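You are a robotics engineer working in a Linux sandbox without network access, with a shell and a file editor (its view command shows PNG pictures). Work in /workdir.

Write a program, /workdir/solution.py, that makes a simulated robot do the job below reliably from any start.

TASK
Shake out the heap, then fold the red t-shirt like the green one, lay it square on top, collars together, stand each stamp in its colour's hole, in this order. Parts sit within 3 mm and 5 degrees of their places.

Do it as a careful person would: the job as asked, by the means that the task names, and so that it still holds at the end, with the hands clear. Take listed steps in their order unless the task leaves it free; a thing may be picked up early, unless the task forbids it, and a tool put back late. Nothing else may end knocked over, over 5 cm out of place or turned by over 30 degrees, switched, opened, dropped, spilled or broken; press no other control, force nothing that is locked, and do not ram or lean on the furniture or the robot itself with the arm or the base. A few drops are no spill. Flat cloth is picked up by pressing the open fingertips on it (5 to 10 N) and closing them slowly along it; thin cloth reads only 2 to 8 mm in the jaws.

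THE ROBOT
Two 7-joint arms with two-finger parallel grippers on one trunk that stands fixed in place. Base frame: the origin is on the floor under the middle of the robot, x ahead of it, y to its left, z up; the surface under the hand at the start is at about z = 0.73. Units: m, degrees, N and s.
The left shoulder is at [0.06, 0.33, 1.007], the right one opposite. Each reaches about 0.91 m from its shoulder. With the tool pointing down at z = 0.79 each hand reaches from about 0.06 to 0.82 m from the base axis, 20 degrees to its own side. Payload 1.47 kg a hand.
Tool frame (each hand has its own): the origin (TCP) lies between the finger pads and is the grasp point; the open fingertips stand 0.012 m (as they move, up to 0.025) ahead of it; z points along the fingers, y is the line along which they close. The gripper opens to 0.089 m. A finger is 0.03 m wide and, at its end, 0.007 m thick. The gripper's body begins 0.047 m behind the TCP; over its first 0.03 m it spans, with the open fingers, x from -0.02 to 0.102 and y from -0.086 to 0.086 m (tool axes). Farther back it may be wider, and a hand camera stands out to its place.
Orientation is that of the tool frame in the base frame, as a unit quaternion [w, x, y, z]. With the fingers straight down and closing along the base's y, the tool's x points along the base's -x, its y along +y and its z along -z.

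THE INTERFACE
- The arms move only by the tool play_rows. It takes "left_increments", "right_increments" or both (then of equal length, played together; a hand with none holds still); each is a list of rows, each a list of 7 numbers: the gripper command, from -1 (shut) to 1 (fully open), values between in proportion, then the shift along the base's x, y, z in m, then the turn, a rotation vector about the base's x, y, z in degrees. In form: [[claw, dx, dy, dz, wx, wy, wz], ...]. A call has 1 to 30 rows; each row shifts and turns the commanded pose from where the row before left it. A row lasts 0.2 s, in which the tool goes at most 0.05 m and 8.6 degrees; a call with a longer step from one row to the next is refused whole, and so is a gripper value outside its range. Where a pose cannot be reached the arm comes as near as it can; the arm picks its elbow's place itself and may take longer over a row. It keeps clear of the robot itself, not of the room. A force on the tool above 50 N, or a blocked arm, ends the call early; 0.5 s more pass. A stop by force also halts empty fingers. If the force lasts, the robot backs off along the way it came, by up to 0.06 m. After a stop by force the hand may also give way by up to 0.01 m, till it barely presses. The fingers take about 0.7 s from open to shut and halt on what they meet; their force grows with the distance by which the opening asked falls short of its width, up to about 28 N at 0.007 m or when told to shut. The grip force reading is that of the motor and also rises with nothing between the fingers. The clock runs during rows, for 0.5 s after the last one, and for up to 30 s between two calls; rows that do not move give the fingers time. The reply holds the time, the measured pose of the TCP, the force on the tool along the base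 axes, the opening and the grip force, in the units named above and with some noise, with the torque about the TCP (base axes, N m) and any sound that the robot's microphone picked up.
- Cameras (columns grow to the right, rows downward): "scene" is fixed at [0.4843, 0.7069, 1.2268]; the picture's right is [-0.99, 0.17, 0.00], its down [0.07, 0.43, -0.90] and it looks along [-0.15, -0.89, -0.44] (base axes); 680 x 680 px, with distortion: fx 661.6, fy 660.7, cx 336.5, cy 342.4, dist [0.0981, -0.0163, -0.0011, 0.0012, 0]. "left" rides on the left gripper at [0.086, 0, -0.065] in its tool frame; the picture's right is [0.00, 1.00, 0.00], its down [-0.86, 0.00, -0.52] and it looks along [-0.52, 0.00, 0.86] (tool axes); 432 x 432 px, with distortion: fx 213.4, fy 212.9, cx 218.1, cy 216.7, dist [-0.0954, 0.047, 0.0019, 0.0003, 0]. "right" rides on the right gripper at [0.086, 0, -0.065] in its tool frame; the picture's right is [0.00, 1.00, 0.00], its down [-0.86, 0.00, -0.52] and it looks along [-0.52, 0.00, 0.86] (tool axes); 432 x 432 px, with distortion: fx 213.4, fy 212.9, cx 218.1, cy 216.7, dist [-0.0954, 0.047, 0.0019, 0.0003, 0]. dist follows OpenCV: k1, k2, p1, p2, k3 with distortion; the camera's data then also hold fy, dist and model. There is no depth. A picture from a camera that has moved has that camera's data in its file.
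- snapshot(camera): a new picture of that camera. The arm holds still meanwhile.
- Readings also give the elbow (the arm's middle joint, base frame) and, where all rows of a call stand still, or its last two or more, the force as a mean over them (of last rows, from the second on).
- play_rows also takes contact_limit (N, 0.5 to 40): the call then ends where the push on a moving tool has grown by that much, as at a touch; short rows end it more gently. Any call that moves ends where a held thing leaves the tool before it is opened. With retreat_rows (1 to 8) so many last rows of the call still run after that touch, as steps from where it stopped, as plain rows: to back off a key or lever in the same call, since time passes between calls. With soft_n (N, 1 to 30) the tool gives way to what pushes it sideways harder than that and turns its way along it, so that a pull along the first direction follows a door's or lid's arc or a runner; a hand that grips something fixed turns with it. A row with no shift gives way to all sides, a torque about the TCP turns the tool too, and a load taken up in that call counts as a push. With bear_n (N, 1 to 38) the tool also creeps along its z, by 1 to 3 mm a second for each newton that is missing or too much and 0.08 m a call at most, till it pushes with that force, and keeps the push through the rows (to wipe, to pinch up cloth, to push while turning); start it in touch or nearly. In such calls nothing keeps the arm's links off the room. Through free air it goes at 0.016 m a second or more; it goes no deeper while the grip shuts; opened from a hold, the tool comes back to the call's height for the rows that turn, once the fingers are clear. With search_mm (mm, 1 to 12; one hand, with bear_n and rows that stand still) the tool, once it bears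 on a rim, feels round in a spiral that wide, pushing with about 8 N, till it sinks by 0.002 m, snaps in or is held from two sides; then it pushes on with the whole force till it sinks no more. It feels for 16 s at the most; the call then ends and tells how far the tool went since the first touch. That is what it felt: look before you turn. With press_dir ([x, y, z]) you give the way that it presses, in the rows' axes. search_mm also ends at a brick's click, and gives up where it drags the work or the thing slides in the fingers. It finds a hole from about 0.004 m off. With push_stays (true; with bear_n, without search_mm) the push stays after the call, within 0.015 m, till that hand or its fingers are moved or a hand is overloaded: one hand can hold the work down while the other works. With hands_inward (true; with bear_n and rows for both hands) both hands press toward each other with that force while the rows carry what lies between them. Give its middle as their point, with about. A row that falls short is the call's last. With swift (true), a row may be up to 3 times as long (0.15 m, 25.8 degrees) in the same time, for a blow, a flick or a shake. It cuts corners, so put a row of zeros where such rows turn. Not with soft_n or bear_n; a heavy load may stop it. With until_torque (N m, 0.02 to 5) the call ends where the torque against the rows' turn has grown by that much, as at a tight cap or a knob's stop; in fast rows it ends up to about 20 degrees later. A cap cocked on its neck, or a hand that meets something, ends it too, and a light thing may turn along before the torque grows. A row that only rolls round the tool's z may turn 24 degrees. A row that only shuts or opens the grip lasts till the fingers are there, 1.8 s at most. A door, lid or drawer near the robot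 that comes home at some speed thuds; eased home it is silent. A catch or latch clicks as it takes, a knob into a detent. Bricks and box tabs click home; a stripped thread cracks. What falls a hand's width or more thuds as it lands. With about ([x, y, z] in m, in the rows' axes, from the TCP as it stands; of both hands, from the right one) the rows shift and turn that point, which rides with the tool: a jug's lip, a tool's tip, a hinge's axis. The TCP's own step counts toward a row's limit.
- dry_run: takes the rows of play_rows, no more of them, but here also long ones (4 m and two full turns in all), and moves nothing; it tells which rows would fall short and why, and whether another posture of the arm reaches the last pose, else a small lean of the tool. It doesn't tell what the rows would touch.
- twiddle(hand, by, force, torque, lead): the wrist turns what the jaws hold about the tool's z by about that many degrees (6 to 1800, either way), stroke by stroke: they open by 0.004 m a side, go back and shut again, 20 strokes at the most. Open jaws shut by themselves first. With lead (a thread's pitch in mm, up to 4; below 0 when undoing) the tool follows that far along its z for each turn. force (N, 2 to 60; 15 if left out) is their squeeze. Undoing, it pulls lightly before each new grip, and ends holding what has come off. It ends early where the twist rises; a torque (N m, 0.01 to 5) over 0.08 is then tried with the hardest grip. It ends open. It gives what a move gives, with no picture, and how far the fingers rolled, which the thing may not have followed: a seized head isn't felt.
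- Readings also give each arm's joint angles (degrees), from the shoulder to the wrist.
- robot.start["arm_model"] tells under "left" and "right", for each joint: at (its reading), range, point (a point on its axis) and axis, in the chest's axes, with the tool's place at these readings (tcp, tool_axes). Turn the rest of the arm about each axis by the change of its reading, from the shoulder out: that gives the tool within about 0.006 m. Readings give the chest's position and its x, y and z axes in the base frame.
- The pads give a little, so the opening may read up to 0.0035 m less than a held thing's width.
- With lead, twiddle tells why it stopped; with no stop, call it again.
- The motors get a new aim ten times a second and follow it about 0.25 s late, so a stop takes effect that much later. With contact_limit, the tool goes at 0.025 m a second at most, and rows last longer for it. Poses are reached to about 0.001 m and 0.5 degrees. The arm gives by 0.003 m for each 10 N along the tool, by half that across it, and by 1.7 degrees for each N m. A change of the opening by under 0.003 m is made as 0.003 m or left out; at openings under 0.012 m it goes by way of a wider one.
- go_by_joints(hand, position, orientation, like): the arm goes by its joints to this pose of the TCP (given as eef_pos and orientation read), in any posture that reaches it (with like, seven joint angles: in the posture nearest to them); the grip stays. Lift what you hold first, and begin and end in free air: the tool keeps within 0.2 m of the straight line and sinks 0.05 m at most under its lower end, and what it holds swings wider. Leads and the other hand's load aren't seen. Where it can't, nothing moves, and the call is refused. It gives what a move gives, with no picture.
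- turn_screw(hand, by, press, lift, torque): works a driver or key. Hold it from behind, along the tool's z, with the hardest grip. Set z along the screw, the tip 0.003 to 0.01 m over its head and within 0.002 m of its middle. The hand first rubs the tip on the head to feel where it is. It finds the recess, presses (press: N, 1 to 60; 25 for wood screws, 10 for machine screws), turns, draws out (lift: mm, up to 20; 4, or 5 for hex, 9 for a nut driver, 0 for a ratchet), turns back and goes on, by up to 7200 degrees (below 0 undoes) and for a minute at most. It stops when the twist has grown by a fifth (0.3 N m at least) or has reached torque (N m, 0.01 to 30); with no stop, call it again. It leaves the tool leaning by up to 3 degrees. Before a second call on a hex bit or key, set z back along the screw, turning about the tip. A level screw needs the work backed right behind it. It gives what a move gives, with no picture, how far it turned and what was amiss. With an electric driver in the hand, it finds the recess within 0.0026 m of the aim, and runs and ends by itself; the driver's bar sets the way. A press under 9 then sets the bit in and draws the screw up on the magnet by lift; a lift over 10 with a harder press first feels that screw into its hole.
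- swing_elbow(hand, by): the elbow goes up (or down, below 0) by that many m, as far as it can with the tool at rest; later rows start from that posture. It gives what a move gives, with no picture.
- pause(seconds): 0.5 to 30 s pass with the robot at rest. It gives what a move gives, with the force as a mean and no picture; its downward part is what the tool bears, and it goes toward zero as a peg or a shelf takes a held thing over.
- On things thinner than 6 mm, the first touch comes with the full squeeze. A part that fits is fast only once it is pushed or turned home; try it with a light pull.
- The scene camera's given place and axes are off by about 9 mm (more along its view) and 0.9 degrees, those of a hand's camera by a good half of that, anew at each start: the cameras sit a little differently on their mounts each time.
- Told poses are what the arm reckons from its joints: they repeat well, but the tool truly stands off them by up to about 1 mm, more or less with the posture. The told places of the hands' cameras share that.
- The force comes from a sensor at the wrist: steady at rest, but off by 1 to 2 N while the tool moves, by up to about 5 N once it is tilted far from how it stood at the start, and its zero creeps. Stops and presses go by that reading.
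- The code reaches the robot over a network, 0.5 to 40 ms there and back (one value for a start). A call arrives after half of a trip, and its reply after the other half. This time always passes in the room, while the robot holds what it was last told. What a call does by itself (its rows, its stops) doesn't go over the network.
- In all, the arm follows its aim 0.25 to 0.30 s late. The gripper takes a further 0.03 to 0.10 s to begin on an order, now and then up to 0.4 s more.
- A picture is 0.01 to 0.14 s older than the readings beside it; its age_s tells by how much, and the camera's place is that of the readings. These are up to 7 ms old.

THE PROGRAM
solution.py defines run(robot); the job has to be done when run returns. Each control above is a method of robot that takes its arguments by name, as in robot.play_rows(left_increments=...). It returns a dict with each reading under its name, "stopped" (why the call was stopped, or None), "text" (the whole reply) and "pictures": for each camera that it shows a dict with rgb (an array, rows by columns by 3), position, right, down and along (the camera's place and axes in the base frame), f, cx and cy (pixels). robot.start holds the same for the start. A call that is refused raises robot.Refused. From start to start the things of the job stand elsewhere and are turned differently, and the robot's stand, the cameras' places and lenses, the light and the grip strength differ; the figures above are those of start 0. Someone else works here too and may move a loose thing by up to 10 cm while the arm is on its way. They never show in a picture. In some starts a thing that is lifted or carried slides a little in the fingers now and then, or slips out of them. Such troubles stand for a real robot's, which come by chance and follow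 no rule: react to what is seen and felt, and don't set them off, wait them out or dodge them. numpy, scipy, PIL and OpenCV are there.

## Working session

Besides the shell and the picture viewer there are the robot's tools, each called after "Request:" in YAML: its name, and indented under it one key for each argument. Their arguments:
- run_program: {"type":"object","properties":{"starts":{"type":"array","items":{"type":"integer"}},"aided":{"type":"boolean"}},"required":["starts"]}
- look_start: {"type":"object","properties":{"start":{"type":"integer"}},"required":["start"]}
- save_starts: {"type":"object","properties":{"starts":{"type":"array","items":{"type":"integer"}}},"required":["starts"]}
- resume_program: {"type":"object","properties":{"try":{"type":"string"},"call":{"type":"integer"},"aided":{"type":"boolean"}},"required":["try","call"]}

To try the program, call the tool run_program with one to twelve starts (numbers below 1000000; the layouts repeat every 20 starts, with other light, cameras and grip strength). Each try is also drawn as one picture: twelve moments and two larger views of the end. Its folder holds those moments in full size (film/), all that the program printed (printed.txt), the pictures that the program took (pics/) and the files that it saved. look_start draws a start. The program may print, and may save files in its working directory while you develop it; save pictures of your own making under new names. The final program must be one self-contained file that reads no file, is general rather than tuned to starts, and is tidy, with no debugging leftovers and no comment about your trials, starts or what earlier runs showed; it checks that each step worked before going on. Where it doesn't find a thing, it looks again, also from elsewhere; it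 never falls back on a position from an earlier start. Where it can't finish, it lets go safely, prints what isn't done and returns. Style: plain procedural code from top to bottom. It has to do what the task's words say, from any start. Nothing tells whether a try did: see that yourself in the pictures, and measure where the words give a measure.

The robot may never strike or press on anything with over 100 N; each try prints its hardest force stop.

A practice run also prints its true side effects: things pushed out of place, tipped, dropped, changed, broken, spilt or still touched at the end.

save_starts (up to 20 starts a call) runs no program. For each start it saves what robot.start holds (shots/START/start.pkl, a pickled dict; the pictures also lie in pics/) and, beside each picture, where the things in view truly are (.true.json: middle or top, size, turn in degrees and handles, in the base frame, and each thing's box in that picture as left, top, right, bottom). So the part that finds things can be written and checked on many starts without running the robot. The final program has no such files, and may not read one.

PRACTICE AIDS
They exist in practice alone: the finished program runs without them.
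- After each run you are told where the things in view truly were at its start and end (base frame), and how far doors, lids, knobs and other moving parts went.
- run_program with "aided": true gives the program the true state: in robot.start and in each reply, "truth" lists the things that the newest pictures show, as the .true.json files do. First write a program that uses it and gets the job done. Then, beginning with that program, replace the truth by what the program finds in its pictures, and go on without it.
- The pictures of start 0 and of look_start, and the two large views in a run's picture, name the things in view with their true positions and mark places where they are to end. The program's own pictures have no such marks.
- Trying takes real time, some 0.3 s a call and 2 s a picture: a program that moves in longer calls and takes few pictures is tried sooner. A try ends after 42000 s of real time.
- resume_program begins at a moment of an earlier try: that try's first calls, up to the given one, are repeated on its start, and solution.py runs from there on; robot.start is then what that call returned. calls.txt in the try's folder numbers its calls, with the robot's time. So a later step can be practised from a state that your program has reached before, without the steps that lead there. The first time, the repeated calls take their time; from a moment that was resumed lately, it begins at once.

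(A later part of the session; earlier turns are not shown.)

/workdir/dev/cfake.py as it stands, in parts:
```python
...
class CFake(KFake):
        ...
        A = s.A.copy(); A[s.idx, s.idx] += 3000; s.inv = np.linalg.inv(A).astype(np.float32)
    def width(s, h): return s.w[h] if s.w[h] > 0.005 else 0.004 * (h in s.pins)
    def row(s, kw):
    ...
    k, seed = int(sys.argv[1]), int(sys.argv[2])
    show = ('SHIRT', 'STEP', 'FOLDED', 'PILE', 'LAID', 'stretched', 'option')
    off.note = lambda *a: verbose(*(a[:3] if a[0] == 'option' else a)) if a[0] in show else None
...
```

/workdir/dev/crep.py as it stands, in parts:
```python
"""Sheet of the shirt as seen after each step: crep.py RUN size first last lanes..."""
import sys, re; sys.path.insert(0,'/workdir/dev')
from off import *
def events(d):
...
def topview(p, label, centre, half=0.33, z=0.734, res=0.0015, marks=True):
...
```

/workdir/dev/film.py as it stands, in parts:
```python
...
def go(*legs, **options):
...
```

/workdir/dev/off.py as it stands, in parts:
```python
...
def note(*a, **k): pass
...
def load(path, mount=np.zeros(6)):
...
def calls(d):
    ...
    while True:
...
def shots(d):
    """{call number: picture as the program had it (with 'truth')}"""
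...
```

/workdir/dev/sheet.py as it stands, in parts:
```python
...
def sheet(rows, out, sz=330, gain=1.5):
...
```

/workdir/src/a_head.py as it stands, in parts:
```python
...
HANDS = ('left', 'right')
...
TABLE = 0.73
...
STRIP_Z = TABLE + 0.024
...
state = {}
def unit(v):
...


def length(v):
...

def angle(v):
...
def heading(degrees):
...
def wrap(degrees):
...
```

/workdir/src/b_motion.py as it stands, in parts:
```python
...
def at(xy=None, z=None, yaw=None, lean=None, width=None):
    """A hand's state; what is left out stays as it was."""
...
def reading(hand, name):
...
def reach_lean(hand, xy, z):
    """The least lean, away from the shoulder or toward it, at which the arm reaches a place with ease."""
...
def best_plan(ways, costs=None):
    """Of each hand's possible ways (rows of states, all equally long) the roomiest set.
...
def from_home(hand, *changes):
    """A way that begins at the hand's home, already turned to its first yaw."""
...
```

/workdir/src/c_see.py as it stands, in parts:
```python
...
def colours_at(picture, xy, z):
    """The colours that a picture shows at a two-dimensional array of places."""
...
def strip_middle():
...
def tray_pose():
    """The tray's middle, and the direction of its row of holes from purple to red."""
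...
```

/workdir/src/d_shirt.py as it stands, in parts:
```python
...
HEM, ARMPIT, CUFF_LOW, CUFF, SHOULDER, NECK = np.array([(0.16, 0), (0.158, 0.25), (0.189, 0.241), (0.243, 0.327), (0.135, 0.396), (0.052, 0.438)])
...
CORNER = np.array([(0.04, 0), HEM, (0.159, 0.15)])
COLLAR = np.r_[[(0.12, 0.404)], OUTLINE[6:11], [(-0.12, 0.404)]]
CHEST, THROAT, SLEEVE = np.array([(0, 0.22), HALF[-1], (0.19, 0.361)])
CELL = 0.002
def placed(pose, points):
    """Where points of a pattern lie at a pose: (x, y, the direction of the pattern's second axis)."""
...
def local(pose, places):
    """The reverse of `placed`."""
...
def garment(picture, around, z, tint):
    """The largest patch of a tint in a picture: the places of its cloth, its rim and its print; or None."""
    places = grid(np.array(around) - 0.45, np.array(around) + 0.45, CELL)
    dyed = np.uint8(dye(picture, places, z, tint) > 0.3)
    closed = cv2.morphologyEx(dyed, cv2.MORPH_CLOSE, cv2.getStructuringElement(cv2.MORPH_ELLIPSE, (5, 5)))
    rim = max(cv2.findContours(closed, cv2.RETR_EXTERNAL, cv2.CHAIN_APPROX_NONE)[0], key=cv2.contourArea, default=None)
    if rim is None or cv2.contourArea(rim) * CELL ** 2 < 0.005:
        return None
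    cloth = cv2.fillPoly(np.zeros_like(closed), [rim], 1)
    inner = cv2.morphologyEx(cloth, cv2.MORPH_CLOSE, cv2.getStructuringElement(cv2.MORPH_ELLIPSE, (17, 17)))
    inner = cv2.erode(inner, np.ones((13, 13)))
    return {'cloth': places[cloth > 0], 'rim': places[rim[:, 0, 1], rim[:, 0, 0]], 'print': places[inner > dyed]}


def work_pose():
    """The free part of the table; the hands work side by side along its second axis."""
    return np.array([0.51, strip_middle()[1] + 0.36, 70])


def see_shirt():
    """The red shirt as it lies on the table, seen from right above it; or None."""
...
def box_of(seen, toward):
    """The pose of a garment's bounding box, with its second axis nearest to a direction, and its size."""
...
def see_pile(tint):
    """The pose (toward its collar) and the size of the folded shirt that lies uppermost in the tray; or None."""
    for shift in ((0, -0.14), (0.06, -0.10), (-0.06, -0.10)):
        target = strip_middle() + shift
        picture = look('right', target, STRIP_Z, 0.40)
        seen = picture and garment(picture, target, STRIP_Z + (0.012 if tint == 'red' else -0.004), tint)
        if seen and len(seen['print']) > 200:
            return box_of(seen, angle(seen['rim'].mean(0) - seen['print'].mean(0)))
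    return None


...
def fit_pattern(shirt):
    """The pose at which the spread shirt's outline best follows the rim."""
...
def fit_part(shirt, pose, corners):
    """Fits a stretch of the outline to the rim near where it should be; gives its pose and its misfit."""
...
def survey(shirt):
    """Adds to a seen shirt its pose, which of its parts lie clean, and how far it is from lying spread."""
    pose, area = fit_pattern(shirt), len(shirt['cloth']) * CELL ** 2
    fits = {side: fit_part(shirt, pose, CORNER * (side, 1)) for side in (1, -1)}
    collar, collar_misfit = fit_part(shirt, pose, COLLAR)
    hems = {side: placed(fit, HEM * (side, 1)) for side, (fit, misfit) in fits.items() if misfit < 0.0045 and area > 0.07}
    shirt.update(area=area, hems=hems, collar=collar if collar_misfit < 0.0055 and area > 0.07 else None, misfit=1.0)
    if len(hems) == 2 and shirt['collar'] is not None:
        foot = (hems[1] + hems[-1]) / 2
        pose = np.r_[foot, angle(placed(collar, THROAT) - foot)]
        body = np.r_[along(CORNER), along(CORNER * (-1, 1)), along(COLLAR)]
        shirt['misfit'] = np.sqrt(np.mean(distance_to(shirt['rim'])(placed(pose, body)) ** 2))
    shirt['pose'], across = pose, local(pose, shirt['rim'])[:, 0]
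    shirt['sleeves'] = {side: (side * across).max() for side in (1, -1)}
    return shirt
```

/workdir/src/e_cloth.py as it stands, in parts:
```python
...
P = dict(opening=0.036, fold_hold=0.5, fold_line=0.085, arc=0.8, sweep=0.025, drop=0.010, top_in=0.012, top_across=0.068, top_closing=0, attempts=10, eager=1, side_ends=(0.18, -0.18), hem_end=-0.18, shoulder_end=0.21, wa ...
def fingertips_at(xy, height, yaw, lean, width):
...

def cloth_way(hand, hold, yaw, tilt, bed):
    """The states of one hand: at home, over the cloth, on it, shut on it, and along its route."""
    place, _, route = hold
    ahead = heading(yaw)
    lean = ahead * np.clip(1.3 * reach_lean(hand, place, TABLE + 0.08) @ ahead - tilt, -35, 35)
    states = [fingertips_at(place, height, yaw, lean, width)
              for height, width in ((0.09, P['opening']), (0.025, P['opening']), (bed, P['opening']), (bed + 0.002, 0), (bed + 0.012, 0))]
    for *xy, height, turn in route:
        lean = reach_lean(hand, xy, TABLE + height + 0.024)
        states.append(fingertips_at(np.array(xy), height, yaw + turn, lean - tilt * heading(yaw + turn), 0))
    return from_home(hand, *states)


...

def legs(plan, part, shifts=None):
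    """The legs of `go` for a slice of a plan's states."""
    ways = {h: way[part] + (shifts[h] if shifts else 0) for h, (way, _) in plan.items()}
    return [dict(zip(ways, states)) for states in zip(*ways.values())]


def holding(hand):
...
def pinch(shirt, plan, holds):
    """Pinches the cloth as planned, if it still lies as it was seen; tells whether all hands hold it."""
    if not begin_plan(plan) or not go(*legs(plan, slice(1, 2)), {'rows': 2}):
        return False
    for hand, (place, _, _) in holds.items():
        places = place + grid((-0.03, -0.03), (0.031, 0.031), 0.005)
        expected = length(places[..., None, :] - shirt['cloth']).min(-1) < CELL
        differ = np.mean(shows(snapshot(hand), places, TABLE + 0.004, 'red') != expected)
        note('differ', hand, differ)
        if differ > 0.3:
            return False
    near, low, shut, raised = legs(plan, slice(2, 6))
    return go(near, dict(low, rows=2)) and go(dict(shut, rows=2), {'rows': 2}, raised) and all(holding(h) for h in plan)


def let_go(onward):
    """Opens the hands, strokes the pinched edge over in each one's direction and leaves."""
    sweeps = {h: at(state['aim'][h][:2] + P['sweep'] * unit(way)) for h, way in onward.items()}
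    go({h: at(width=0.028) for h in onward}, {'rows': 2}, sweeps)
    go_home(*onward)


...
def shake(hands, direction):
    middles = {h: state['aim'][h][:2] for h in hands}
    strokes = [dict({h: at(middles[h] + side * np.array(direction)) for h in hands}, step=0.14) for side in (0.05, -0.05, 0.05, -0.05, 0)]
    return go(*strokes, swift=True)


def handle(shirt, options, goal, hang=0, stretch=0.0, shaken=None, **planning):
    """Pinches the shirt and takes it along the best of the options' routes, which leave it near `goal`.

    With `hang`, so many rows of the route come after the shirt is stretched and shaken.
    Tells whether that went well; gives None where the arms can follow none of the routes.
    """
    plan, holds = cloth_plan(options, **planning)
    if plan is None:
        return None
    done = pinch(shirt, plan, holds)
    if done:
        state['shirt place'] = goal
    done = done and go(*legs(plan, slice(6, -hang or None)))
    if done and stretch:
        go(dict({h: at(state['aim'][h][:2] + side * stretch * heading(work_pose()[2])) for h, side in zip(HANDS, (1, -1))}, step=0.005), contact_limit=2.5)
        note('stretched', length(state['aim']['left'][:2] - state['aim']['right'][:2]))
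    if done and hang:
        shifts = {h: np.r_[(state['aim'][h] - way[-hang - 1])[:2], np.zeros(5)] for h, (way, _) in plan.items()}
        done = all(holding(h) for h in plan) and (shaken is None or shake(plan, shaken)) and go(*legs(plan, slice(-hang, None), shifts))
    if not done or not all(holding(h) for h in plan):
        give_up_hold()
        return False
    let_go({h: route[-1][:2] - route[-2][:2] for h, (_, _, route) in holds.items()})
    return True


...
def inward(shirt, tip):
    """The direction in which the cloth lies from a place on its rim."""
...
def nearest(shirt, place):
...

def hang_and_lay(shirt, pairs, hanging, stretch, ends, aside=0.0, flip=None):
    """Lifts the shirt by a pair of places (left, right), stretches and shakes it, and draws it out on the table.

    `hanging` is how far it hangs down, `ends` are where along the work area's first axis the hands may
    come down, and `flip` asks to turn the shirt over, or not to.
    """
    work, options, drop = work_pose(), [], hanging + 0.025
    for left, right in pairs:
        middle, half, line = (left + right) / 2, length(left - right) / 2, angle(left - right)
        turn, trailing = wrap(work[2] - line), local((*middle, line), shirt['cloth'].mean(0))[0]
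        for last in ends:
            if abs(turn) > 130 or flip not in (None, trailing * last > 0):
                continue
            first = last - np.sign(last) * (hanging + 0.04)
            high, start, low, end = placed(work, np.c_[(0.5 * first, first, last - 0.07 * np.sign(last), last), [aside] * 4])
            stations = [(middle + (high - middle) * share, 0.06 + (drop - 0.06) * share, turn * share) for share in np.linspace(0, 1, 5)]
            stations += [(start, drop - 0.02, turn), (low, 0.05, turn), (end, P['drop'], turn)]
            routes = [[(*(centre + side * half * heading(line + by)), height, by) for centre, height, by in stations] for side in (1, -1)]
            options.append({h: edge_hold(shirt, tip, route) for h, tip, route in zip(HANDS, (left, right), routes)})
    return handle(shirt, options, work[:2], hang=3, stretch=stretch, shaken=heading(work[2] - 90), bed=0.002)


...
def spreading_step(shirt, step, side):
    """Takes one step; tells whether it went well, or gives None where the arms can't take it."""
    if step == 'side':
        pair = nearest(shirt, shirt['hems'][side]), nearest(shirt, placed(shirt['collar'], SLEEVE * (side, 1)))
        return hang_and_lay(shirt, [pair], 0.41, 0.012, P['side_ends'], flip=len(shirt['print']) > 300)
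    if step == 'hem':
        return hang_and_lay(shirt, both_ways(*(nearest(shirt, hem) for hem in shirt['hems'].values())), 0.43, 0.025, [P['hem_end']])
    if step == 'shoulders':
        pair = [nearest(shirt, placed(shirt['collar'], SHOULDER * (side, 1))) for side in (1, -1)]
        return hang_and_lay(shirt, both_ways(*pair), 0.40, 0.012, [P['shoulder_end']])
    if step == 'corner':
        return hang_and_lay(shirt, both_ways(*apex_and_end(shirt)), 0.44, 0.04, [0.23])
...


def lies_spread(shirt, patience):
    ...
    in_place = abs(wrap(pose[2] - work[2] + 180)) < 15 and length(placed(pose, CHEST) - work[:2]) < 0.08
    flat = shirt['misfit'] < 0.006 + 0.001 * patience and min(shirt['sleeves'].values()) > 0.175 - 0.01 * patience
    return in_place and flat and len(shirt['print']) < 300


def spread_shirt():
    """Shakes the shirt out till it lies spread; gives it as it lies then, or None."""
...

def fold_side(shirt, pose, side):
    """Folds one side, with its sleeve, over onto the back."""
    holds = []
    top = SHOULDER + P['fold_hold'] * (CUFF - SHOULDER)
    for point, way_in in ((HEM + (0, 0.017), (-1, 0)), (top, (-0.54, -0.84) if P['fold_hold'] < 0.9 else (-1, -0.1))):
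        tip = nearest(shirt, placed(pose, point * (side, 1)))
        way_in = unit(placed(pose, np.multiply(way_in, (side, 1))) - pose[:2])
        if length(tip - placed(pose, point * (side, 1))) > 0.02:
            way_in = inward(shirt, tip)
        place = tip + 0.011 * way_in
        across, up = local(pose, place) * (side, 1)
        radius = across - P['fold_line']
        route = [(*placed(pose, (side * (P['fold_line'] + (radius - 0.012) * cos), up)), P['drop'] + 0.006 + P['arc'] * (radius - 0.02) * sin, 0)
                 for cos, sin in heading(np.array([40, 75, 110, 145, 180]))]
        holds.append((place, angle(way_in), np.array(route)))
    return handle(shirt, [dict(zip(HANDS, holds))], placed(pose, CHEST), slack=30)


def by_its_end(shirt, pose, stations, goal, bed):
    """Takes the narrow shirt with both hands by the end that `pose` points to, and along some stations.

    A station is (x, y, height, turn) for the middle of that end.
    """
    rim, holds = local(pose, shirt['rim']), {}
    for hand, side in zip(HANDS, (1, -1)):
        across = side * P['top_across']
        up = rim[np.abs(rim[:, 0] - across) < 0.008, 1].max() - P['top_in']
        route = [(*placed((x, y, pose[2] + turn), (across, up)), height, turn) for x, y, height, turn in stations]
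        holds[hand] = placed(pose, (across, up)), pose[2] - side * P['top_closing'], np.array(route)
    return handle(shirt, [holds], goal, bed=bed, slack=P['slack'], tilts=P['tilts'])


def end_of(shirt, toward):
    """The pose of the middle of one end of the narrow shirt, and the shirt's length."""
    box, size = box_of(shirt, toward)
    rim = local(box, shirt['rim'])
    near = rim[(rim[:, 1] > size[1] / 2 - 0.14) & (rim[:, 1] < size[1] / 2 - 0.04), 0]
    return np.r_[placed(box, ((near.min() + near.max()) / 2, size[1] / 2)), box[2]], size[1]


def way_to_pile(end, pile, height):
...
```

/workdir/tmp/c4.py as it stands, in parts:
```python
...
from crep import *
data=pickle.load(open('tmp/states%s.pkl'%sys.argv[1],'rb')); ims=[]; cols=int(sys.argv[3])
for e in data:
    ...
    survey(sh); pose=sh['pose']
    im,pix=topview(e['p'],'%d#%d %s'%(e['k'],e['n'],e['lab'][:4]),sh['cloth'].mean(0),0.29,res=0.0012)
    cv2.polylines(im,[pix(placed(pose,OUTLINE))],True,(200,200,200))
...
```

View /workdir/tmp/a.png

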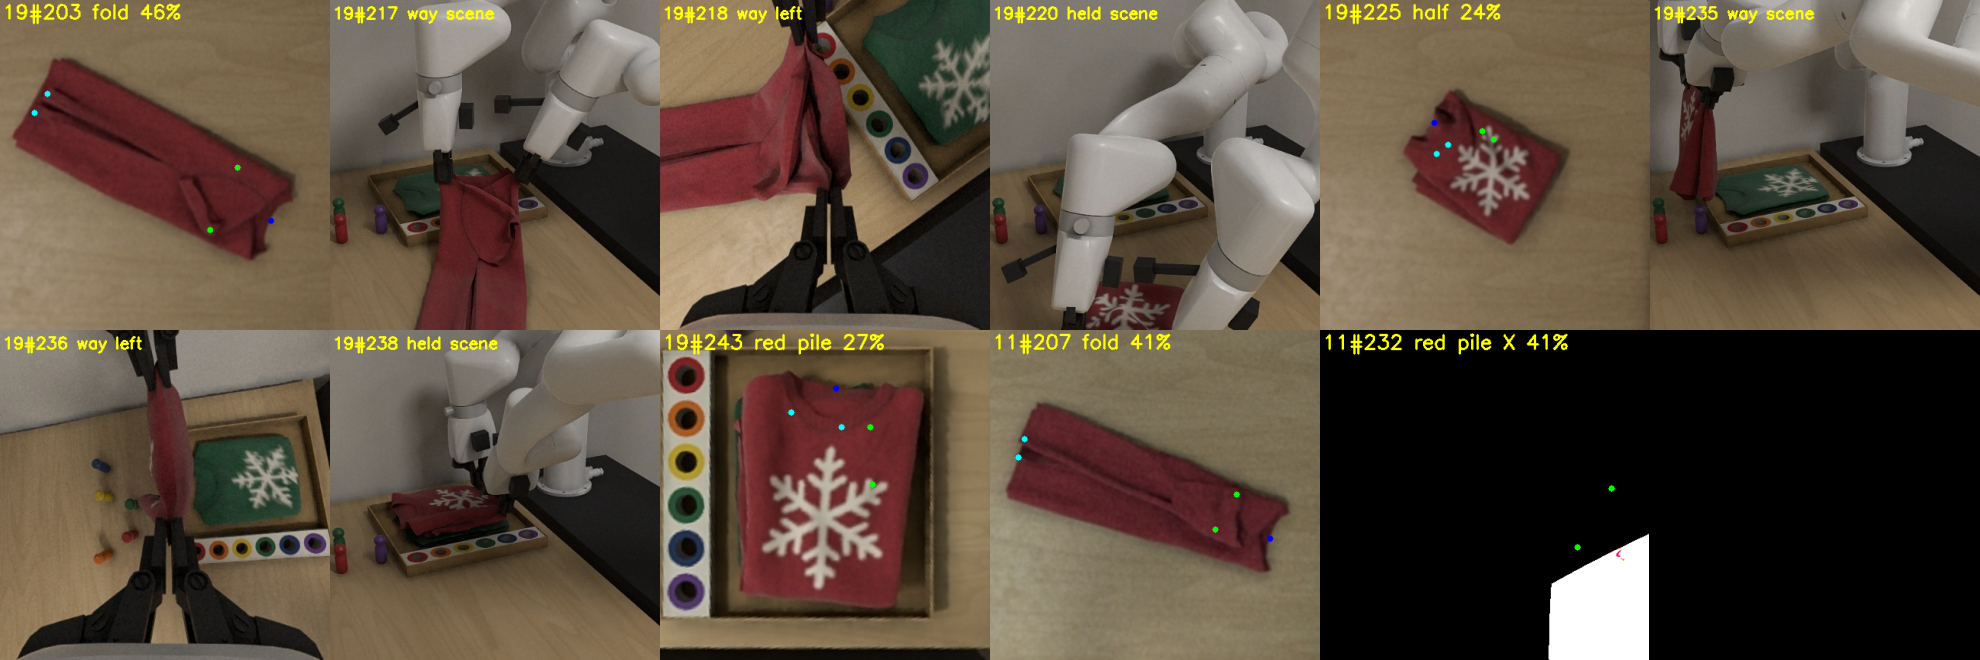

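```bash
cd /workdir; cat > tmp/c11.py <<'EOF'
"""Part fits on chosen states: c11.py RUN cond cols size"""
import sys; sys.path.insert(0,'/workdir/dev')
from crep import *
ims=[]; cols=int(sys.argv[3])
for run in sys.argv[1].split(','):
  for e in pickle.load(open('tmp/states%s.pkl'%run,'rb')):
    sh=e['shirt']; A=len(sh['cloth'])*CELL**2; lab=e['lab']; k=e['k']
    if not eval(sys.argv[2]): continue
    pose=fit_pattern(sh)
    im,pix=topview(e['p'],'%d#%d %s'%(e['k'],e['n'],e['lab'][:4]),sh['cloth'].mean(0),0.3)
    for c in (CORNER,CORNER*(-1,1),COLLAR):
        q,m=fit_part(sh,pose,c); cv2.polylines(im,[pix(placed(q,c))],False,(0,255,0) if m<0.0045 else (0,200,255) if m<0.009 else (255,0,255),1)
        cv2.putText(im,'%.1f'%(m*1000),tuple(pix(placed(q,c.mean(0)[None]*0.8+0.2*CHEST))[0]-(20,0)),0,0.7,(255,255,255),2)
    cv2.putText(im,'A=%.3f'%A,(3,390),0,0.8,(0,255,255),2); ims.append(im)
print(len(ims))
sheet([ims[i:i+cols] for i in range(0,len(ims),cols)],'tmp/a.png',int(sys.argv[4]))
EOF
python3 tmp/c11.py 012 "lab.startswith(('diag','corn'))" 7 280
```

```text
20
```

View /workdir/tmp/a.png

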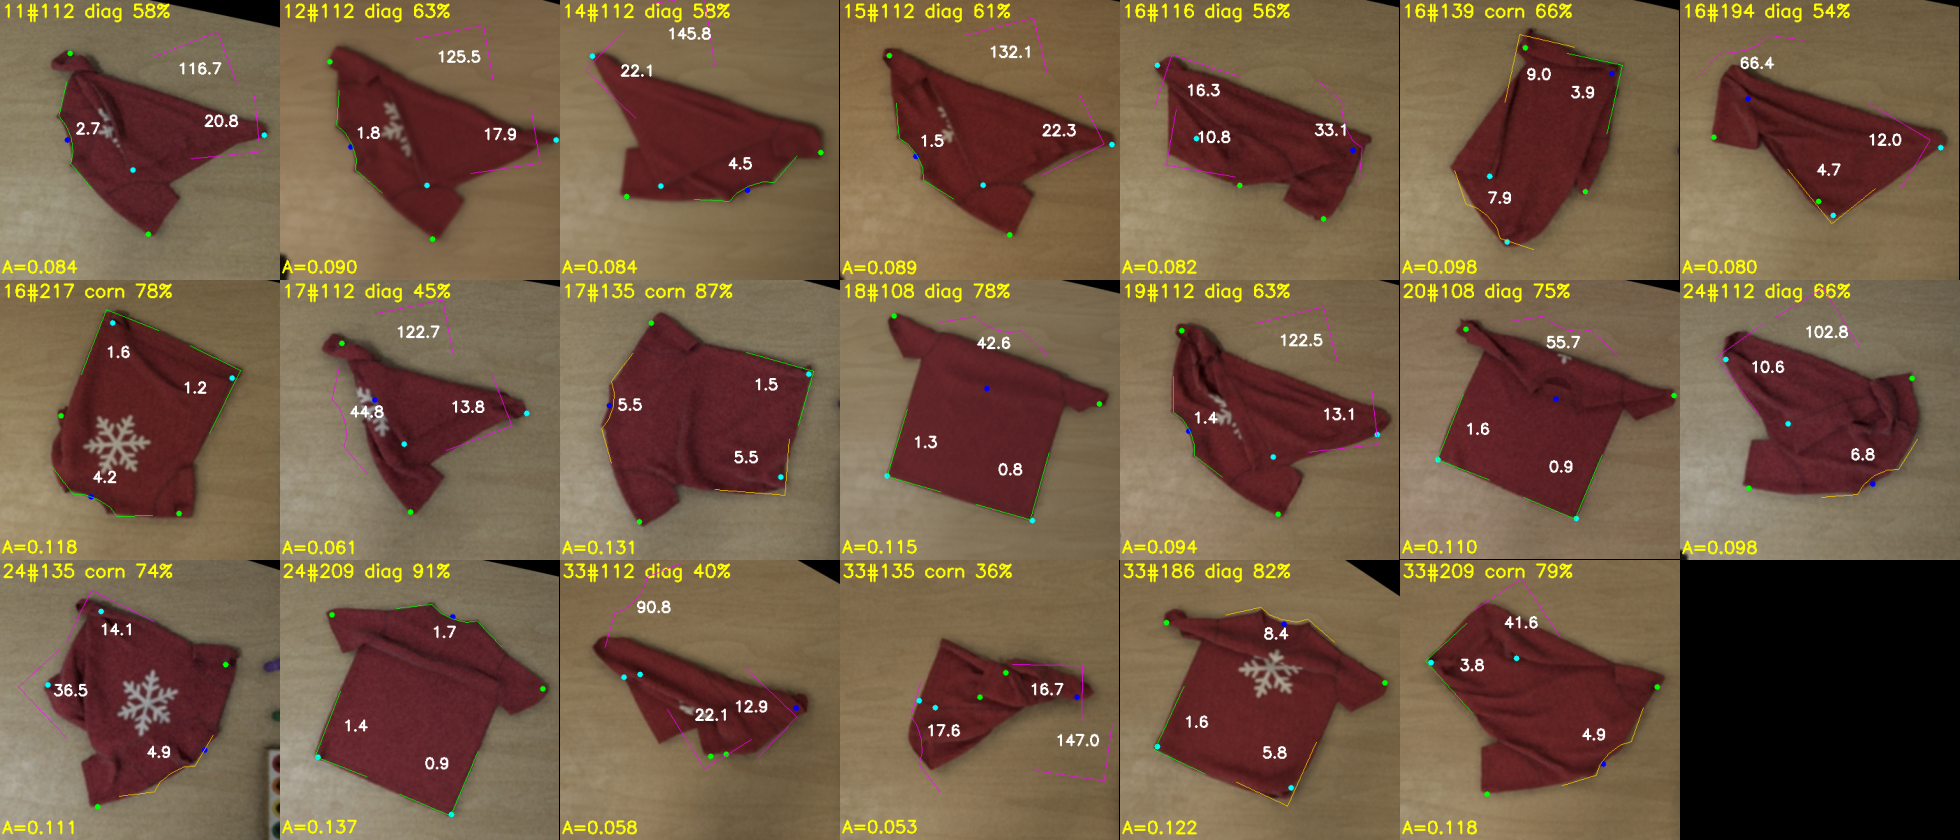

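```bash
cd /workdir; cat > tmp/c12.py <<'EOF'
"""Crease positions: c12.py RUN"""
import sys; sys.path.insert(0,'/workdir/dev')
from crep import *
data=pickle.load(open('tmp/states%s.pkl'%sys.argv[1],'rb'))
ups=(0.02,0.1,0.2,0.28,0.34,0.38,0.40)
for i,e in enumerate(data):
    if not e['lab'].startswith('fold'): continue
    if not data[i-1]['lab'].startswith('fold'):
        s0=survey(data[i-1]['shirt']); pose=s0['pose']
        P_=[l for l in open('runs/%s_start%d/log.txt'%(sys.argv[1],e['k'])) if l.startswith('  * P ')]
        print(e['k'],'sleeves',np.round(list(s0['sleeves'].values()),3),re.findall(r"fold_hold': [\d.]+",P_[0]))
    r=local(pose,e['shirt']['rim'])
    f=lambda s:[int(1000*(s*r[np.abs(r[:,1]-u)<0.004,0]).max(initial=-1)) for u in ups]
    t=e['t']; c=local(pose,np.array(t['own_corners']+[t['neck']])[:,:2])
    print('  ',e['n'],e['lab'],'+',f(1),'-',f(-1),'up',(1000*r[:,1].min()).round(),(1000*r[:,1].max()).round(),'true',(1000*c).round().astype(int).tolist())
EOF
python3 tmp/c12.py 012
```

```text
11 sleeves [0.202 0.25 ] ["fold_hold': 0.5"]
   192 fold + [80, 81, 78, 70, 67, 61, 60] - [145, 148, 151, 218, 229, 168, 128] up -4.0 443.0 true [[6, -2], [-138, 5], [-236, 330], [18, 341], [3, 424]]
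   207 fold + [60, 66, 71, 72, 76, 76, 79] - [97, 86, 69, 62, 47, 40, 38] up -1.0 443.0 true [[-7, 6], [-36, 9], [-30, 355], [32, 335], [26, 423]]
12 sleeves [0.241 0.249] ["fold_hold': 0.5"]
   211 fold + [74, 74, 72, 66, 61, 56, 55] - [140, 141, 141, 226, 220, 150, 106] up -8.0 433.0 true [[-8, 2], [-138, 4], [-237, 317], [37, 354], [-3, 414]]
   226 fold + [52, 57, 61, 64, 65, 64, 66] - [89, 87, 77, 65, 55, 49, 47] up -12.0 431.0 true [[-33, 4], [-31, 5], [-41, 335], [50, 346], [9, 414]]
15 sleeves [0.254 0.243] ["fold_hold': 1.0"]
   207 fold + [80, 83, 84, 84, 85, 85, 85] - [146, 144, 147, 209, 225, 165, 126] up -8.0 437.0 true [[20, 2], [-138, 4], [-227, 334], [-76, 330], [13, 422]]
   222 fold + [68, 72, 75, 76, 77, 76, 76] - [89, 91, 90, 88, 87, 84, 83] up -14.0 434.0 true [[-2, -4], [-27, 7], [55, 331], [-65, 327], [6, 418]]
17 sleeves [0.25  0.194] ["fold_hold': 0.5"]
   211 fold + [79, 78, 71, 62, 69, 48, 45] - [143, 147, 151, 175, 189, 177, 129] up -5.0 440.0 true [[16, -4], [-133, 7], [-149, 337], [60, 346], [2, 431]]
   226 fold + [60, 67, 69, 70, 82, 69, 68] - [86, 86, 80, 71, 64, 57, 52] up -6.0 441.0 true [[-3, -2], [-23, 11], [54, 353], [80, 338], [28, 428]]
18 sleeves [0.244 0.249] ["fold_hold': 1.0"]
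   169 fold + [85, 85, 81, 80, 81, 79, 76] - [146, 149, 151, 221, 227, 162, 113] up -7.0 431.0 true [[21, 6], [-133, 1], [-236, 327], [-72, 321], [8, 417]]
   184 fold + [73, 72, 67, 63, 65, 60, 57] - [85, 85, 87, 85, 84, 86, 87] up -13.0 430.0 true [[3, 3], [-28, -5], [66, 328], [-61, 322], [-13, 417]]
19 sleeves [0.255 0.225] ["fold_hold': 1.0"]
   188 fold + [88, 89, 88, 84, 84, 83, 81] - [148, 146, 147, 182, 216, 165, 117] up -8.0 431.0 true [[22, 6], [-144, 9], [-207, 342], [-72, 325], [10, 414]]
   203 fold + [73, 75, 75, 71, 70, 68, 66] - [85, 85, 85, 82, 80, 77, 77] up -12.0 430.0 true [[13, 3], [-22, 8], [51, 334], [-56, 328], [-5, 413]]
20 sleeves [0.195 0.249] ["fold_hold': 1.0"]
   161 fold + [84, 88, 86, 79, 79, 78, 75] - [148, 149, 151, 219, 220, 147, 101] up -7.0 438.0 true [[12, 5], [-139, 0], [-232, 324], [14, 363], [8, 421]]
   176 fold + [74, 76, 73, 67, 67, 66, 63] - [83, 85, 85, 85, 86, 85, 85] up -13.0 436.0 true [[-1, 3], [-26, -4], [65, 327], [2, 364], [-5, 419]]
```

```bash
cd /workdir; cp -r src tmp/src012; python3 - <<'EOF'
import re
f='src/e_cloth.py'; s=open(f).read()
s=re.sub(r"P = dict\(.*\)\n", "P = dict(opening=0.036, bite=0.036, lines=(0.101, 0.105), arc=0.8, sweep=0.025, drop=0.010, attempts=10, eager=1, side_ends=(0.18, -0.18), hem_end=-0.18, shoulder_end=0.21, way='F', slack=16, tilts=(0, 14, 28), settle=10, calm=False)\n", s)
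a=s.index("def cloth_way"); b=s.index("def legs(")
s=s[:a]+'''def cloth_way(hand, hold, yaw, tilt, bed, opening):
    """The states of one hand: at home, over the cloth, on it, shut on it, and along its route."""
    place, _, route = hold
    ahead = heading(yaw)
    lean = np.clip(1.3 * reach_lean(hand, place, TABLE + 0.08) @ ahead - tilt, -35, 35)
    corner = 0.007 * np.clip(lean / 14, -1, 1)
    states = [fingertips_at(place + corner * ahead, height, yaw, lean * ahead, width)
              for height, width in ((0.09, opening), (bed + 0.024, opening), (bed, opening), (bed + 0.012, 0))]
    for *xy, height, turn in route:
        ahead = heading(yaw + turn)
        states.append(fingertips_at(xy + corner * ahead, height, yaw + turn, reach_lean(hand, xy, TABLE + height + 0.024) - tilt * ahead, 0))
    return from_home(hand, *states)


def cloth_plan(options, bed=0.001, slack=45, tilts=(0,), opening=0.036):
    """Of several options, each {hand: hold}, the plan that suits the arms best; or None."""
    plans = []
    for holds in options:
        ways, costs = {h: [] for h in holds}, {h: [] for h in holds}
        for h, hold in holds.items():
            for off in np.linspace(-slack, slack, 5):
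                for yaw in (hold[1] + off - 90, hold[1] + off + 90):
                    for tilt in tilts:
                        ways[h].append(cloth_way(h, hold, yaw, tilt, bed, opening))
                        costs[h].append(3e-4 * abs(off) + 4e-4 * length(ways[h][-1][2, 4:6]))
        room, plan = best_plan(ways, costs)
        note('option', room, state['worth'], {h: (w[3], j.round()) for h, (w, j) in plan.items()})
        if room > -0.01:
            plans.append((state['worth'], plan, holds))
    return max(plans, key=lambda entry: entry[0], default=(0, None, None))[1:]


'''+s[b:]
a=s.index("    near, low, shut, raised ="); b=s.index("def let_go")
s=s[:a]+'''    near, low, raised = legs(plan, slice(2, 5))
    unloaded = {h: reading(h, 'force')[2] for h in plan}
    if not go(near, dict(low, rows=2)):
        return False
    for _ in range(3):
        light = [h for h in plan if reading(h, 'force')[2] < unloaded[h] + 2]
        if light:
            go({h: at(z=state['aim'][h][2] - 0.0015) for h in light})
    shut = {h: at(z=state['aim'][h][2] + 0.002, width=0) for h in plan}
    return go(dict(shut, rows=2), {'rows': 2}, raised) and all(holding(h) for h in plan)


'''+s[b:]
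s=s.replace("slice(6, -hang or None)","slice(5, -hang or None)")
s=s.replace("    return go(*strokes, swift=True)","    return go(*strokes, {'rows': P['settle'] if len(hands) == 2 else 1}, swift=True)")
s=s.replace("def hang_and_lay(shirt, pairs, hanging, stretch, ends, aside=0.0, flip=None):","def hang_and_lay(shirt, pairs, hanging, stretch, ends, aside=0.0, flip=None, calm=False):")
s=s.replace("shaken=heading(work[2] - 90), bed=0.002)","shaken=None if calm else heading(work[2] - 90), bed=0.002)")
s=s.replace("flip=len(shirt['print']) > 300)","flip=len(shirt['print']) > 300, calm=P['calm'])")
s=s.replace("shirt['misfit'] < 0.006 + 0.001 * patience","shirt['misfit'] < 0.007 + 0.001 * patience")
a=s.index("def fold_side")
s=s[:a]+'''def fold_side(shirt, pose, side):
    """Folds one side, with its sleeve, over onto the back."""
    holds = []
    for point, way_in, line in zip((HEM + (0, 0.017), CUFF), ((-1, 0), (-1, -0.1)), P['lines']):
        tip = nearest(shirt, placed(pose, point * (side, 1)))
        way_in = unit(placed(pose, np.multiply(way_in, (side, 1))) - pose[:2])
        if length(tip - placed(pose, point * (side, 1))) > 0.02:
            way_in = inward(shirt, tip)
        place = tip + 0.011 * way_in
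        across, up = local(pose, place) * (side, 1)
        radius = across - line
        route = [(*placed(pose, (side * (line + (radius - 0.012) * cos), up)), P['drop'] + 0.006 + P['arc'] * (radius - 0.02) * sin, 0)
                 for cos, sin in heading(np.array([40, 75, 110, 145, 180]))]
        holds.append((place, angle(way_in), np.array(route)))
    return handle(shirt, [dict(zip(HANDS, holds))], placed(pose, CHEST), slack=30)


def end_of(shirt, toward):
    """The pose of the middle of one end of the narrow shirt, that end's corners as seen from it, and the shirt's length."""
    box, size = box_of(shirt, toward)
    rim = local(box, shirt['rim']) - (0, size[1] / 2)
    corners = np.array([rim[np.argmax(rim @ (1.3 * side, 1))] for side in (1, -1)])
    middle = np.array([corners[:, 0].mean(), 0])
    return np.r_[placed(box, middle + (0, size[1] / 2)), box[2]], corners - middle, size[1]


def by_its_end(shirt, end, places, stations, goal, **planning):
    """Takes the narrow shirt by two places (left, right) on an end, as seen from that end, and along some stations.

    A station is (x, y, height, turn) for the middle of that end.
    """
    holds = {}
    for hand, place in zip(HANDS, places):
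        route = [(*placed((x, y, end[2] + turn), place), height, turn) for x, y, height, turn in stations]
        holds[hand] = placed(end, place), end[2], np.array(route)
    return handle(shirt, [holds], goal, slack=P['slack'], tilts=P['tilts'], **planning)


def fold_in_half(shirt, toward):
    """Draws the narrow shirt within reach by its shoulders and lays them over onto its hem."""
    end, corners, span = end_of(shirt, toward)
    draw = np.clip((placed(end, (0, -span))[1] - 0.25) / 0.94, 0.03, 0.17)
    stations = [(*placed(end, (0, up)), height, 0) for up, height in ((0.02, 0.03), (draw - 0.004, 0.06))]
    radius = span / 2 - 0.012
    stations += [(*placed(end, (0, draw - radius + radius * cos)), 0.024 + 0.15 * sin, 0) for cos, sin in heading(np.array([45, 75, 110, 145, 180]))]
    places = corners - [(0.013, P['bite'] / 2 - 0.014), (-0.013, P['bite'] / 2 - 0.014)]
    return by_its_end(shirt, end, places, stations, placed(end, (0, draw - 0.32)), bed=0.001, opening=P['bite'])


def carry_to_pile(shirt, toward, pile):
    """Lifts the folded shirt by one end and lays it on the pile, the other end first."""
    way = 1 if P['way'] == 'F' else -1
    end, corners, _ = end_of(shirt, toward + 90 - 90 * way)
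    turn, over = wrap(pile[2] + 180 - toward + wrap(toward + 90 - 90 * way - end[2])), placed(pile, (0, 0.10 * way))
    free = np.array([max(over[0], 0.4), max(end[1] - 0.1 * (way < 0), strip_middle()[1] + 0.12)])
    stations = [(*(end[:2] + (free - end[:2]) * share), 0.29 * rise, turn * by)
                for share, by, rise in ((0.1, 0, 0.33), (0.4, 0.3, 0.7), (0.7, 0.65, 0.93), (1, 1, 1))]
    stations += [(*placed(pile, (0, way * ahead)), height, turn)
                 for ahead, height in ((0.12, 0.28), (0.12, 0.24), (0.12, 0.24), (0.06, 0.195), (-0.05, 0.10), (-0.113, 0.045))]
    if way > 0:
        places = np.c_[corners[:, 0] - (0.015, -0.015), corners[:, 1] / 2 - 0.012]
        return by_its_end(shirt, end, places, stations, pile[:2], bed=0.004)
    places = corners - [(0.013, 0.012), (-0.013, 0.012)]
    return by_its_end(shirt, end, places[::-1], stations, pile[:2], bed=0.002, opening=0.05)


def widths(shirt, toward):
    """How wide a narrow shirt is at several places along it."""
    box, size = box_of(shirt, toward)
    rim = local(box, shirt['rim'])
    return np.array([np.ptp(rim[np.abs(rim[:, 1] - up) < 0.004, 0]) for up in np.linspace(0.02 - size[1] / 2, size[1] / 2 - 0.04, 6)])


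def fold_shirt():
    """Spreads the shirt, folds it and lays it on the green one; tells whether it lies there neatly."""
    shirt = spread_shirt()
    if shirt is None:
        return False
    pose = shirt['pose']
    for side in (1, -1):
        for _ in range(2):
            done = fold_side(shirt, pose, side)
            note('STEP', 'fold', done, side)
            shirt = see_shirt()
            if side > 0:
                fit, misfit = fit_part(shirt, pose, np.r_[COLLAR[1:], CORNER[::-1] * (-1, 1)][:0].tolist() + (CORNER * (-1, 1)).tolist())
                collar, collar_misfit = fit_part(shirt, pose, COLLAR[1:])
                foot = placed(fit, HEM * (-1, 1)) + 0.155 * heading(pose[2] - 90)
                note('REFIT', pose, fit, misfit, collar, collar_misfit)
                if max(misfit, collar_misfit) < 0.007:
                    pose = np.r_[foot, angle(placed(collar, THROAT) - foot)]
                else:
                    pose = np.r_[placed(pose, (0.013, 0)), pose[2]]
            note('FOLDED', side, done, pose, box_of(shirt, pose[2]), widths(shirt, pose[2]))
            if done is not False:
                break
    for _ in range(2):
        done = fold_in_half(shirt, pose[2])
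        note('STEP', 'half', done)
        shirt = see_shirt()
        note('FOLDED', 0, done, box_of(shirt, pose[2]), widths(shirt, pose[2]), len(shirt['print']))
        if done is not False or box_of(shirt, pose[2])[1][1] < 0.4:
            break
    if not done:
        return False
    for _ in range(2):
        pile = see_pile('green')
        note('PILE', pile)
        done = carry_to_pile(shirt, pose[2], pile[0])
        note('STEP', 'pile', done)
        if done is not False:
            break
        shirt = see_shirt()
    if done:
        note('LAID', done, see_pile('red'))
    return done
'''
s=s.replace("np.r_[COLLAR[1:], CORNER[::-1] * (-1, 1)][:0].tolist() + (CORNER * (-1, 1)).tolist()","CORNER * (-1, 1)")
open(f,'w').write(s)
f='src/d_shirt.py'; s=open(f).read()
s=s.replace("if misfit < 0.0045 and area > 0.07}","if misfit < (0.007 if area > 0.11 else 0.0045) and area > 0.07}")
s=s.replace("collar_misfit < 0.0055","collar_misfit < 0.007")
s=s.replace("""            return box_of(seen, angle(seen['rim'].mean(0) - seen['print'].mean(0)))
""","""            box, size = box_of(seen, tray_pose()[2])
            ends = box[2] + 90 * (size[0] > size[1]) + np.array([0, 180])
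            return box_of(seen, ends[np.argmax(heading(ends) @ (box[:2] - np.median(seen['print'], 0)))])
""")
open(f,'w').write(s)
EOF
cat > tmp/c13.py <<'EOF'
import sys; sys.path.insert(0,'/workdir/dev')
from crep import *
ims=[]
for d in sorted(glob.glob('runs/%s_start*'%sys.argv[1])):
    if not os.path.exists(d+'/calls.pkl'): continue
    S=shots(d)
    for n,lab in events(d):
        if lab.startswith(('seen green','seen red')):
            p=S[n]; state['rings']=p['rings']; tint=lab.split()[1]
            seen=garment(p,strip_middle()+(0,-0.14),STRIP_Z+(0.012 if tint=='red' else -0.004),tint)
            if not seen: continue
            box,size=box_of(seen,tray_pose()[2])
            print(d[-7:],n,tint,box,size,len(seen['print']),local(box,np.median(seen['print'],0)) if len(seen['print']) else None,p['truth'].get('folded green t-shirt',{}).get('centre'),p['truth'].get('folded green t-shirt',{}).get('yaw'))
EOF
python3 tmp/c13.py 012
```

```text
start11 211 green [ 0.3659 -0.2682  0.    ] [0.176 0.214] 1728 [-0.002 -0.041] [0.367, -0.268, 0.744] -91.0
start11 232 red [ 0.3875  0.0386 26.5651] [0.1619 0.0823] 0 None [0.367, -0.268, 0.744] -91.0
start12 230 green [ 0.3676 -0.2684  0.    ] [0.176 0.216] 1760 [-0.002 -0.042] [0.367, -0.268, 0.744] -91.0
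start12 268 red [  0.4509   0.0641 -11.3099] [0.1577 0.1239] 5 [-0.0059  0.0118] [0.367, -0.268, 0.744] -91.0
start15 226 green [ 0.3672 -0.2688  0.    ] [0.178 0.216] 1241 [-0.011 -0.03 ] [0.367, -0.268, 0.744] -91.0
start15 264 red [  0.4421   0.0635 -24.444 ] [0.1529 0.1582] 5 [0.0402 0.0502] [0.367, -0.268, 0.744] -91.0
start17 230 green [ 0.3641 -0.2678  0.    ] [0.178 0.214] 894 [-0.029 -0.021] [0.367, -0.268, 0.744] -91.0
start18 188 green [ 0.3671 -0.2673  0.    ] [0.178 0.216] 1723 [-0.001 -0.042] [0.367, -0.268, 0.744] -91.0
start18 209 red [ 0.4101 -0.2593  0.    ] [0.17  0.222] 397 [ 0.031 -0.041] [0.367, -0.268, 0.744] -91.0
start19 207 green [ 0.3683 -0.2693  0.    ] [0.178 0.216] 1197 [-0.011 -0.028] [0.367, -0.268, 0.744] -91.0
start19 243 red [ 0.3626 -0.2718 -7.0165] [0.1908 0.2334] 2018 [ 0.0081 -0.0295] [0.367, -0.268, 0.744] -91.0
start20 180 green [ 0.3665 -0.2685  0.    ] [0.178 0.216] 1186 [-0.011 -0.028] [0.367, -0.268, 0.744] -91.0
start20 201 red [ 0.3986 -0.2748  0.7957] [0.2173 0.2425] 774 [-0.0197 -0.0358] [0.367, -0.268, 0.744] -91.0
```

```bash
cd /workdir; python3 - <<'EOF'
f='src/d_shirt.py'; s=open(f).read()
a=s.index("    inner = cv2.morphologyEx(cloth"); b=s.index("def work_pose")
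s=s[:a]+'''    inner = cv2.erode(cv2.fillPoly(np.zeros_like(closed), [cv2.convexHull(rim)], 1), np.ones((7, 7)))
    view = colours_at(picture, places, z) / picture['white']
    white = (view[..., 0] < 1.18 * view[..., 2]) & (view.min(-1) > 0.45)
    return {'cloth': places[cloth > 0], 'rim': places[rim[:, 0, 1], rim[:, 0, 0]], 'print': places[white & (inner > dyed)]}


'''+s[b:]
open(f,'w').write(s)
EOF
python3 tmp/c13.py 012 | cut -c1-100; cp tmp/states012.pkl tmp/old012.pkl; python3 tmp/c2.py 012; python3 - <<'EOF'
import pickle
a=pickle.load(open('/workdir/tmp/old012.pkl','rb')); b=pickle.load(open('/workdir/tmp/states012.pkl','rb'))
print([(x['k'],x['n'],len(x['shirt']['print']),len(y['shirt']['print'])) for x,y in zip(a,b) if max(len(x['shirt']['print']),len(y['shirt']['print']))>30])
EOF
```

```text
start11 211 green [ 0.3659 -0.2682  0.    ] [0.176 0.214] 1773 [-0.002 -0.043] [0.367, -0.268, 0.744
start11 232 red [ 0.3875  0.0386 26.5651] [0.1619 0.0823] 0 None [0.367, -0.268, 0.744] -91.0
start12 230 green [ 0.3676 -0.2684  0.    ] [0.176 0.216] 1781 [-0.002 -0.044] [0.367, -0.268, 0.744
start12 268 red [  0.4509   0.0641 -11.3099] [0.1577 0.1239] 0 None [0.367, -0.268, 0.744] -91.0
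start15 226 green [ 0.3672 -0.2688  0.    ] [0.178 0.216] 1852 [-0.001 -0.044] [0.367, -0.268, 0.744
start15 264 red [  0.4421   0.0635 -24.444 ] [0.1529 0.1582] 0 None [0.367, -0.268, 0.744] -91.0
start17 230 green [ 0.3641 -0.2678  0.    ] [0.178 0.214] 1921 [-0.001 -0.043] [0.367, -0.268, 0.744
start18 188 green [ 0.3671 -0.2673  0.    ] [0.178 0.216] 1778 [-0.001 -0.044] [0.367, -0.268, 0.744
start18 209 red [ 0.4101 -0.2593  0.    ] [0.17  0.222] 1214 [ 0.005 -0.065] [0.367, -0.268, 0.744] 
start19 207 green [ 0.3683 -0.2693  0.    ] [0.178 0.216] 1837 [-0.001 -0.044] [0.367, -0.268, 0.744
start19 243 red [ 0.3626 -0.2718 -7.0165] [0.1908 0.2334] 1490 [ 0.0081 -0.0295] [0.367, -0.268, 0.7
start20 180 green [ 0.3665 -0.2685  0.    ] [0.178 0.216] 1823 [-0.001 -0.044] [0.367, -0.268, 0.744
start20 201 red [ 0.3986 -0.2748  0.7957] [0.2173 0.2425] 1277 [-0.0201 -0.0638] [0.367, -0.268, 0.7
102
[(11, 77, 2246, 1499), (11, 112, 355, 171), (12, 73, 189, 162), (12, 112, 810, 432), (14, 89, 300, 158), (14, 135, 1830, 1014), (14, 154, 2447, 1604), (15, 73, 93, 1340), (15, 112, 304, 158), (16, 217, 2280, 1542), (17, 73, 1911, 1199), (17, 112, 72, 462), (17, 158, 1951, 1148), (17, 177, 2178, 1341), (17, 252, 365, 574), (19, 73, 51, 800), (19, 112, 526, 281), (19, 225, 2179, 1412), (20, 73, 451, 240), (20, 89, 52, 521), (20, 108, 0, 36), (24, 73, 37, 58), (24, 135, 2169, 1323), (33, 73, 0, 80), (33, 112, 237, 127), (33, 167, 36, 114), (33, 186, 1629, 1030)]
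```

```bash
cd /workdir; sed -i "s/'stretched', 'option')/'stretched', 'option', 'REFIT')/" dev/cfake.py; sed -i 's/    def width(s, h): return/    def force(s, h): return 0\n    def width(s, h): return/' dev/cfake.py; grep -n "force" dev/kfake.py dev/fake.py | head; (P="dict(way='F')" OMP_NUM_THREADS=1 python3 dev/cfake.py 0 1 0.56 0.44 257 > tmp/o1.txt 2>&1 &  P="dict(way='C',bite=0.046)" OMP_NUM_THREADS=1 python3 dev/cfake.py 0 2 0.61 0.43 243 > tmp/o2.txt 2>&1; wait); cut -c1-220 tmp/o1.txt tmp/o2.txt
```

```text
SHIRT 0  area 0.1498 print 0 [   0.5594    0.4412 -102.8736] misfit 0.0012877007 hems [1, -1] collar True sleeves 0.243 0.2441
option -0.0002 0.085
STEP fold True 1
REFIT [   0.5594    0.4412 -102.8736] [   0.5646    0.4402 -103.8736] 0.00075173564 [   0.5637    0.4389 -103.8736] 0.00038840334
FOLDED 1 True [   0.5688    0.4364 -104.6265] (array([  0.5785,   0.2108, 256.1088]), array([0.3465, 0.443 ])) [0.2644 0.2629 0.2619 0.2969 0.3444 0.2382]
option 0.0346 0.1101
STEP fold True -1
FOLDED -1 True [   0.5688    0.4364 -104.6265] (array([  0.512 ,   0.2282, 256.6608]), array([0.2079, 0.4424])) [0.2042 0.2057 0.2042 0.2048 0.2051 0.2042]
option -0.0393 0.0313
STEP half None
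FOLDED 0 None (array([  0.512 ,   0.2282, 256.6608]), array([0.2079, 0.4424])) [0.2042 0.2057 0.2042 0.2048 0.2051 0.2042] 0
cloth s 8 robot s 74 real 7 worst [0.0629 0.0001 0.1077] 0.00010372247660235606
SHIRT 0  area 0.15 print 0 [   0.6101    0.431  -116.7566] misfit 0.0013297583 hems [1, -1] collar True sleeves 0.2463 0.243
option -0.0002 0.084
STEP fold True 1
REFIT [   0.6101    0.431  -116.7566] [   0.6157    0.4287 -117.7566] 0.00057759596 [   0.6149    0.427  -117.7566] 0.00030237157
FOLDED 1 True [   0.6189    0.4239 -118.4316] (array([  0.5746,   0.2027, 242.3144]), array([0.3469, 0.4426])) [0.2657 0.2631 0.2631 0.2971 0.3454 0.2397]
option 0.0316 0.1168
STEP fold True -1
FOLDED -1 True [   0.6189    0.4239 -118.4316] (array([  0.5138,   0.2347, 243.435 ]), array([0.2084, 0.4418])) [0.2057 0.2048 0.2048 0.2039 0.2039 0.2048]
option 0.0199 0.0831
STEP half True
FOLDED 0 True (array([   0.4993,    0.2055, -119.0546]), array([0.2086, 0.2292])) [0.2059 0.2069 0.2067 0.2077 0.2069 0.2069] 1484
PILE (array([ 0.3675, -0.268 ,  0.    ]), array([0.176, 0.218]))
option -0.062 -0.0082
STEP pile None
cloth s 13 robot s 104 real 10 worst [0.0322 0.0004 0.0426] 0.0011345932766079353
```

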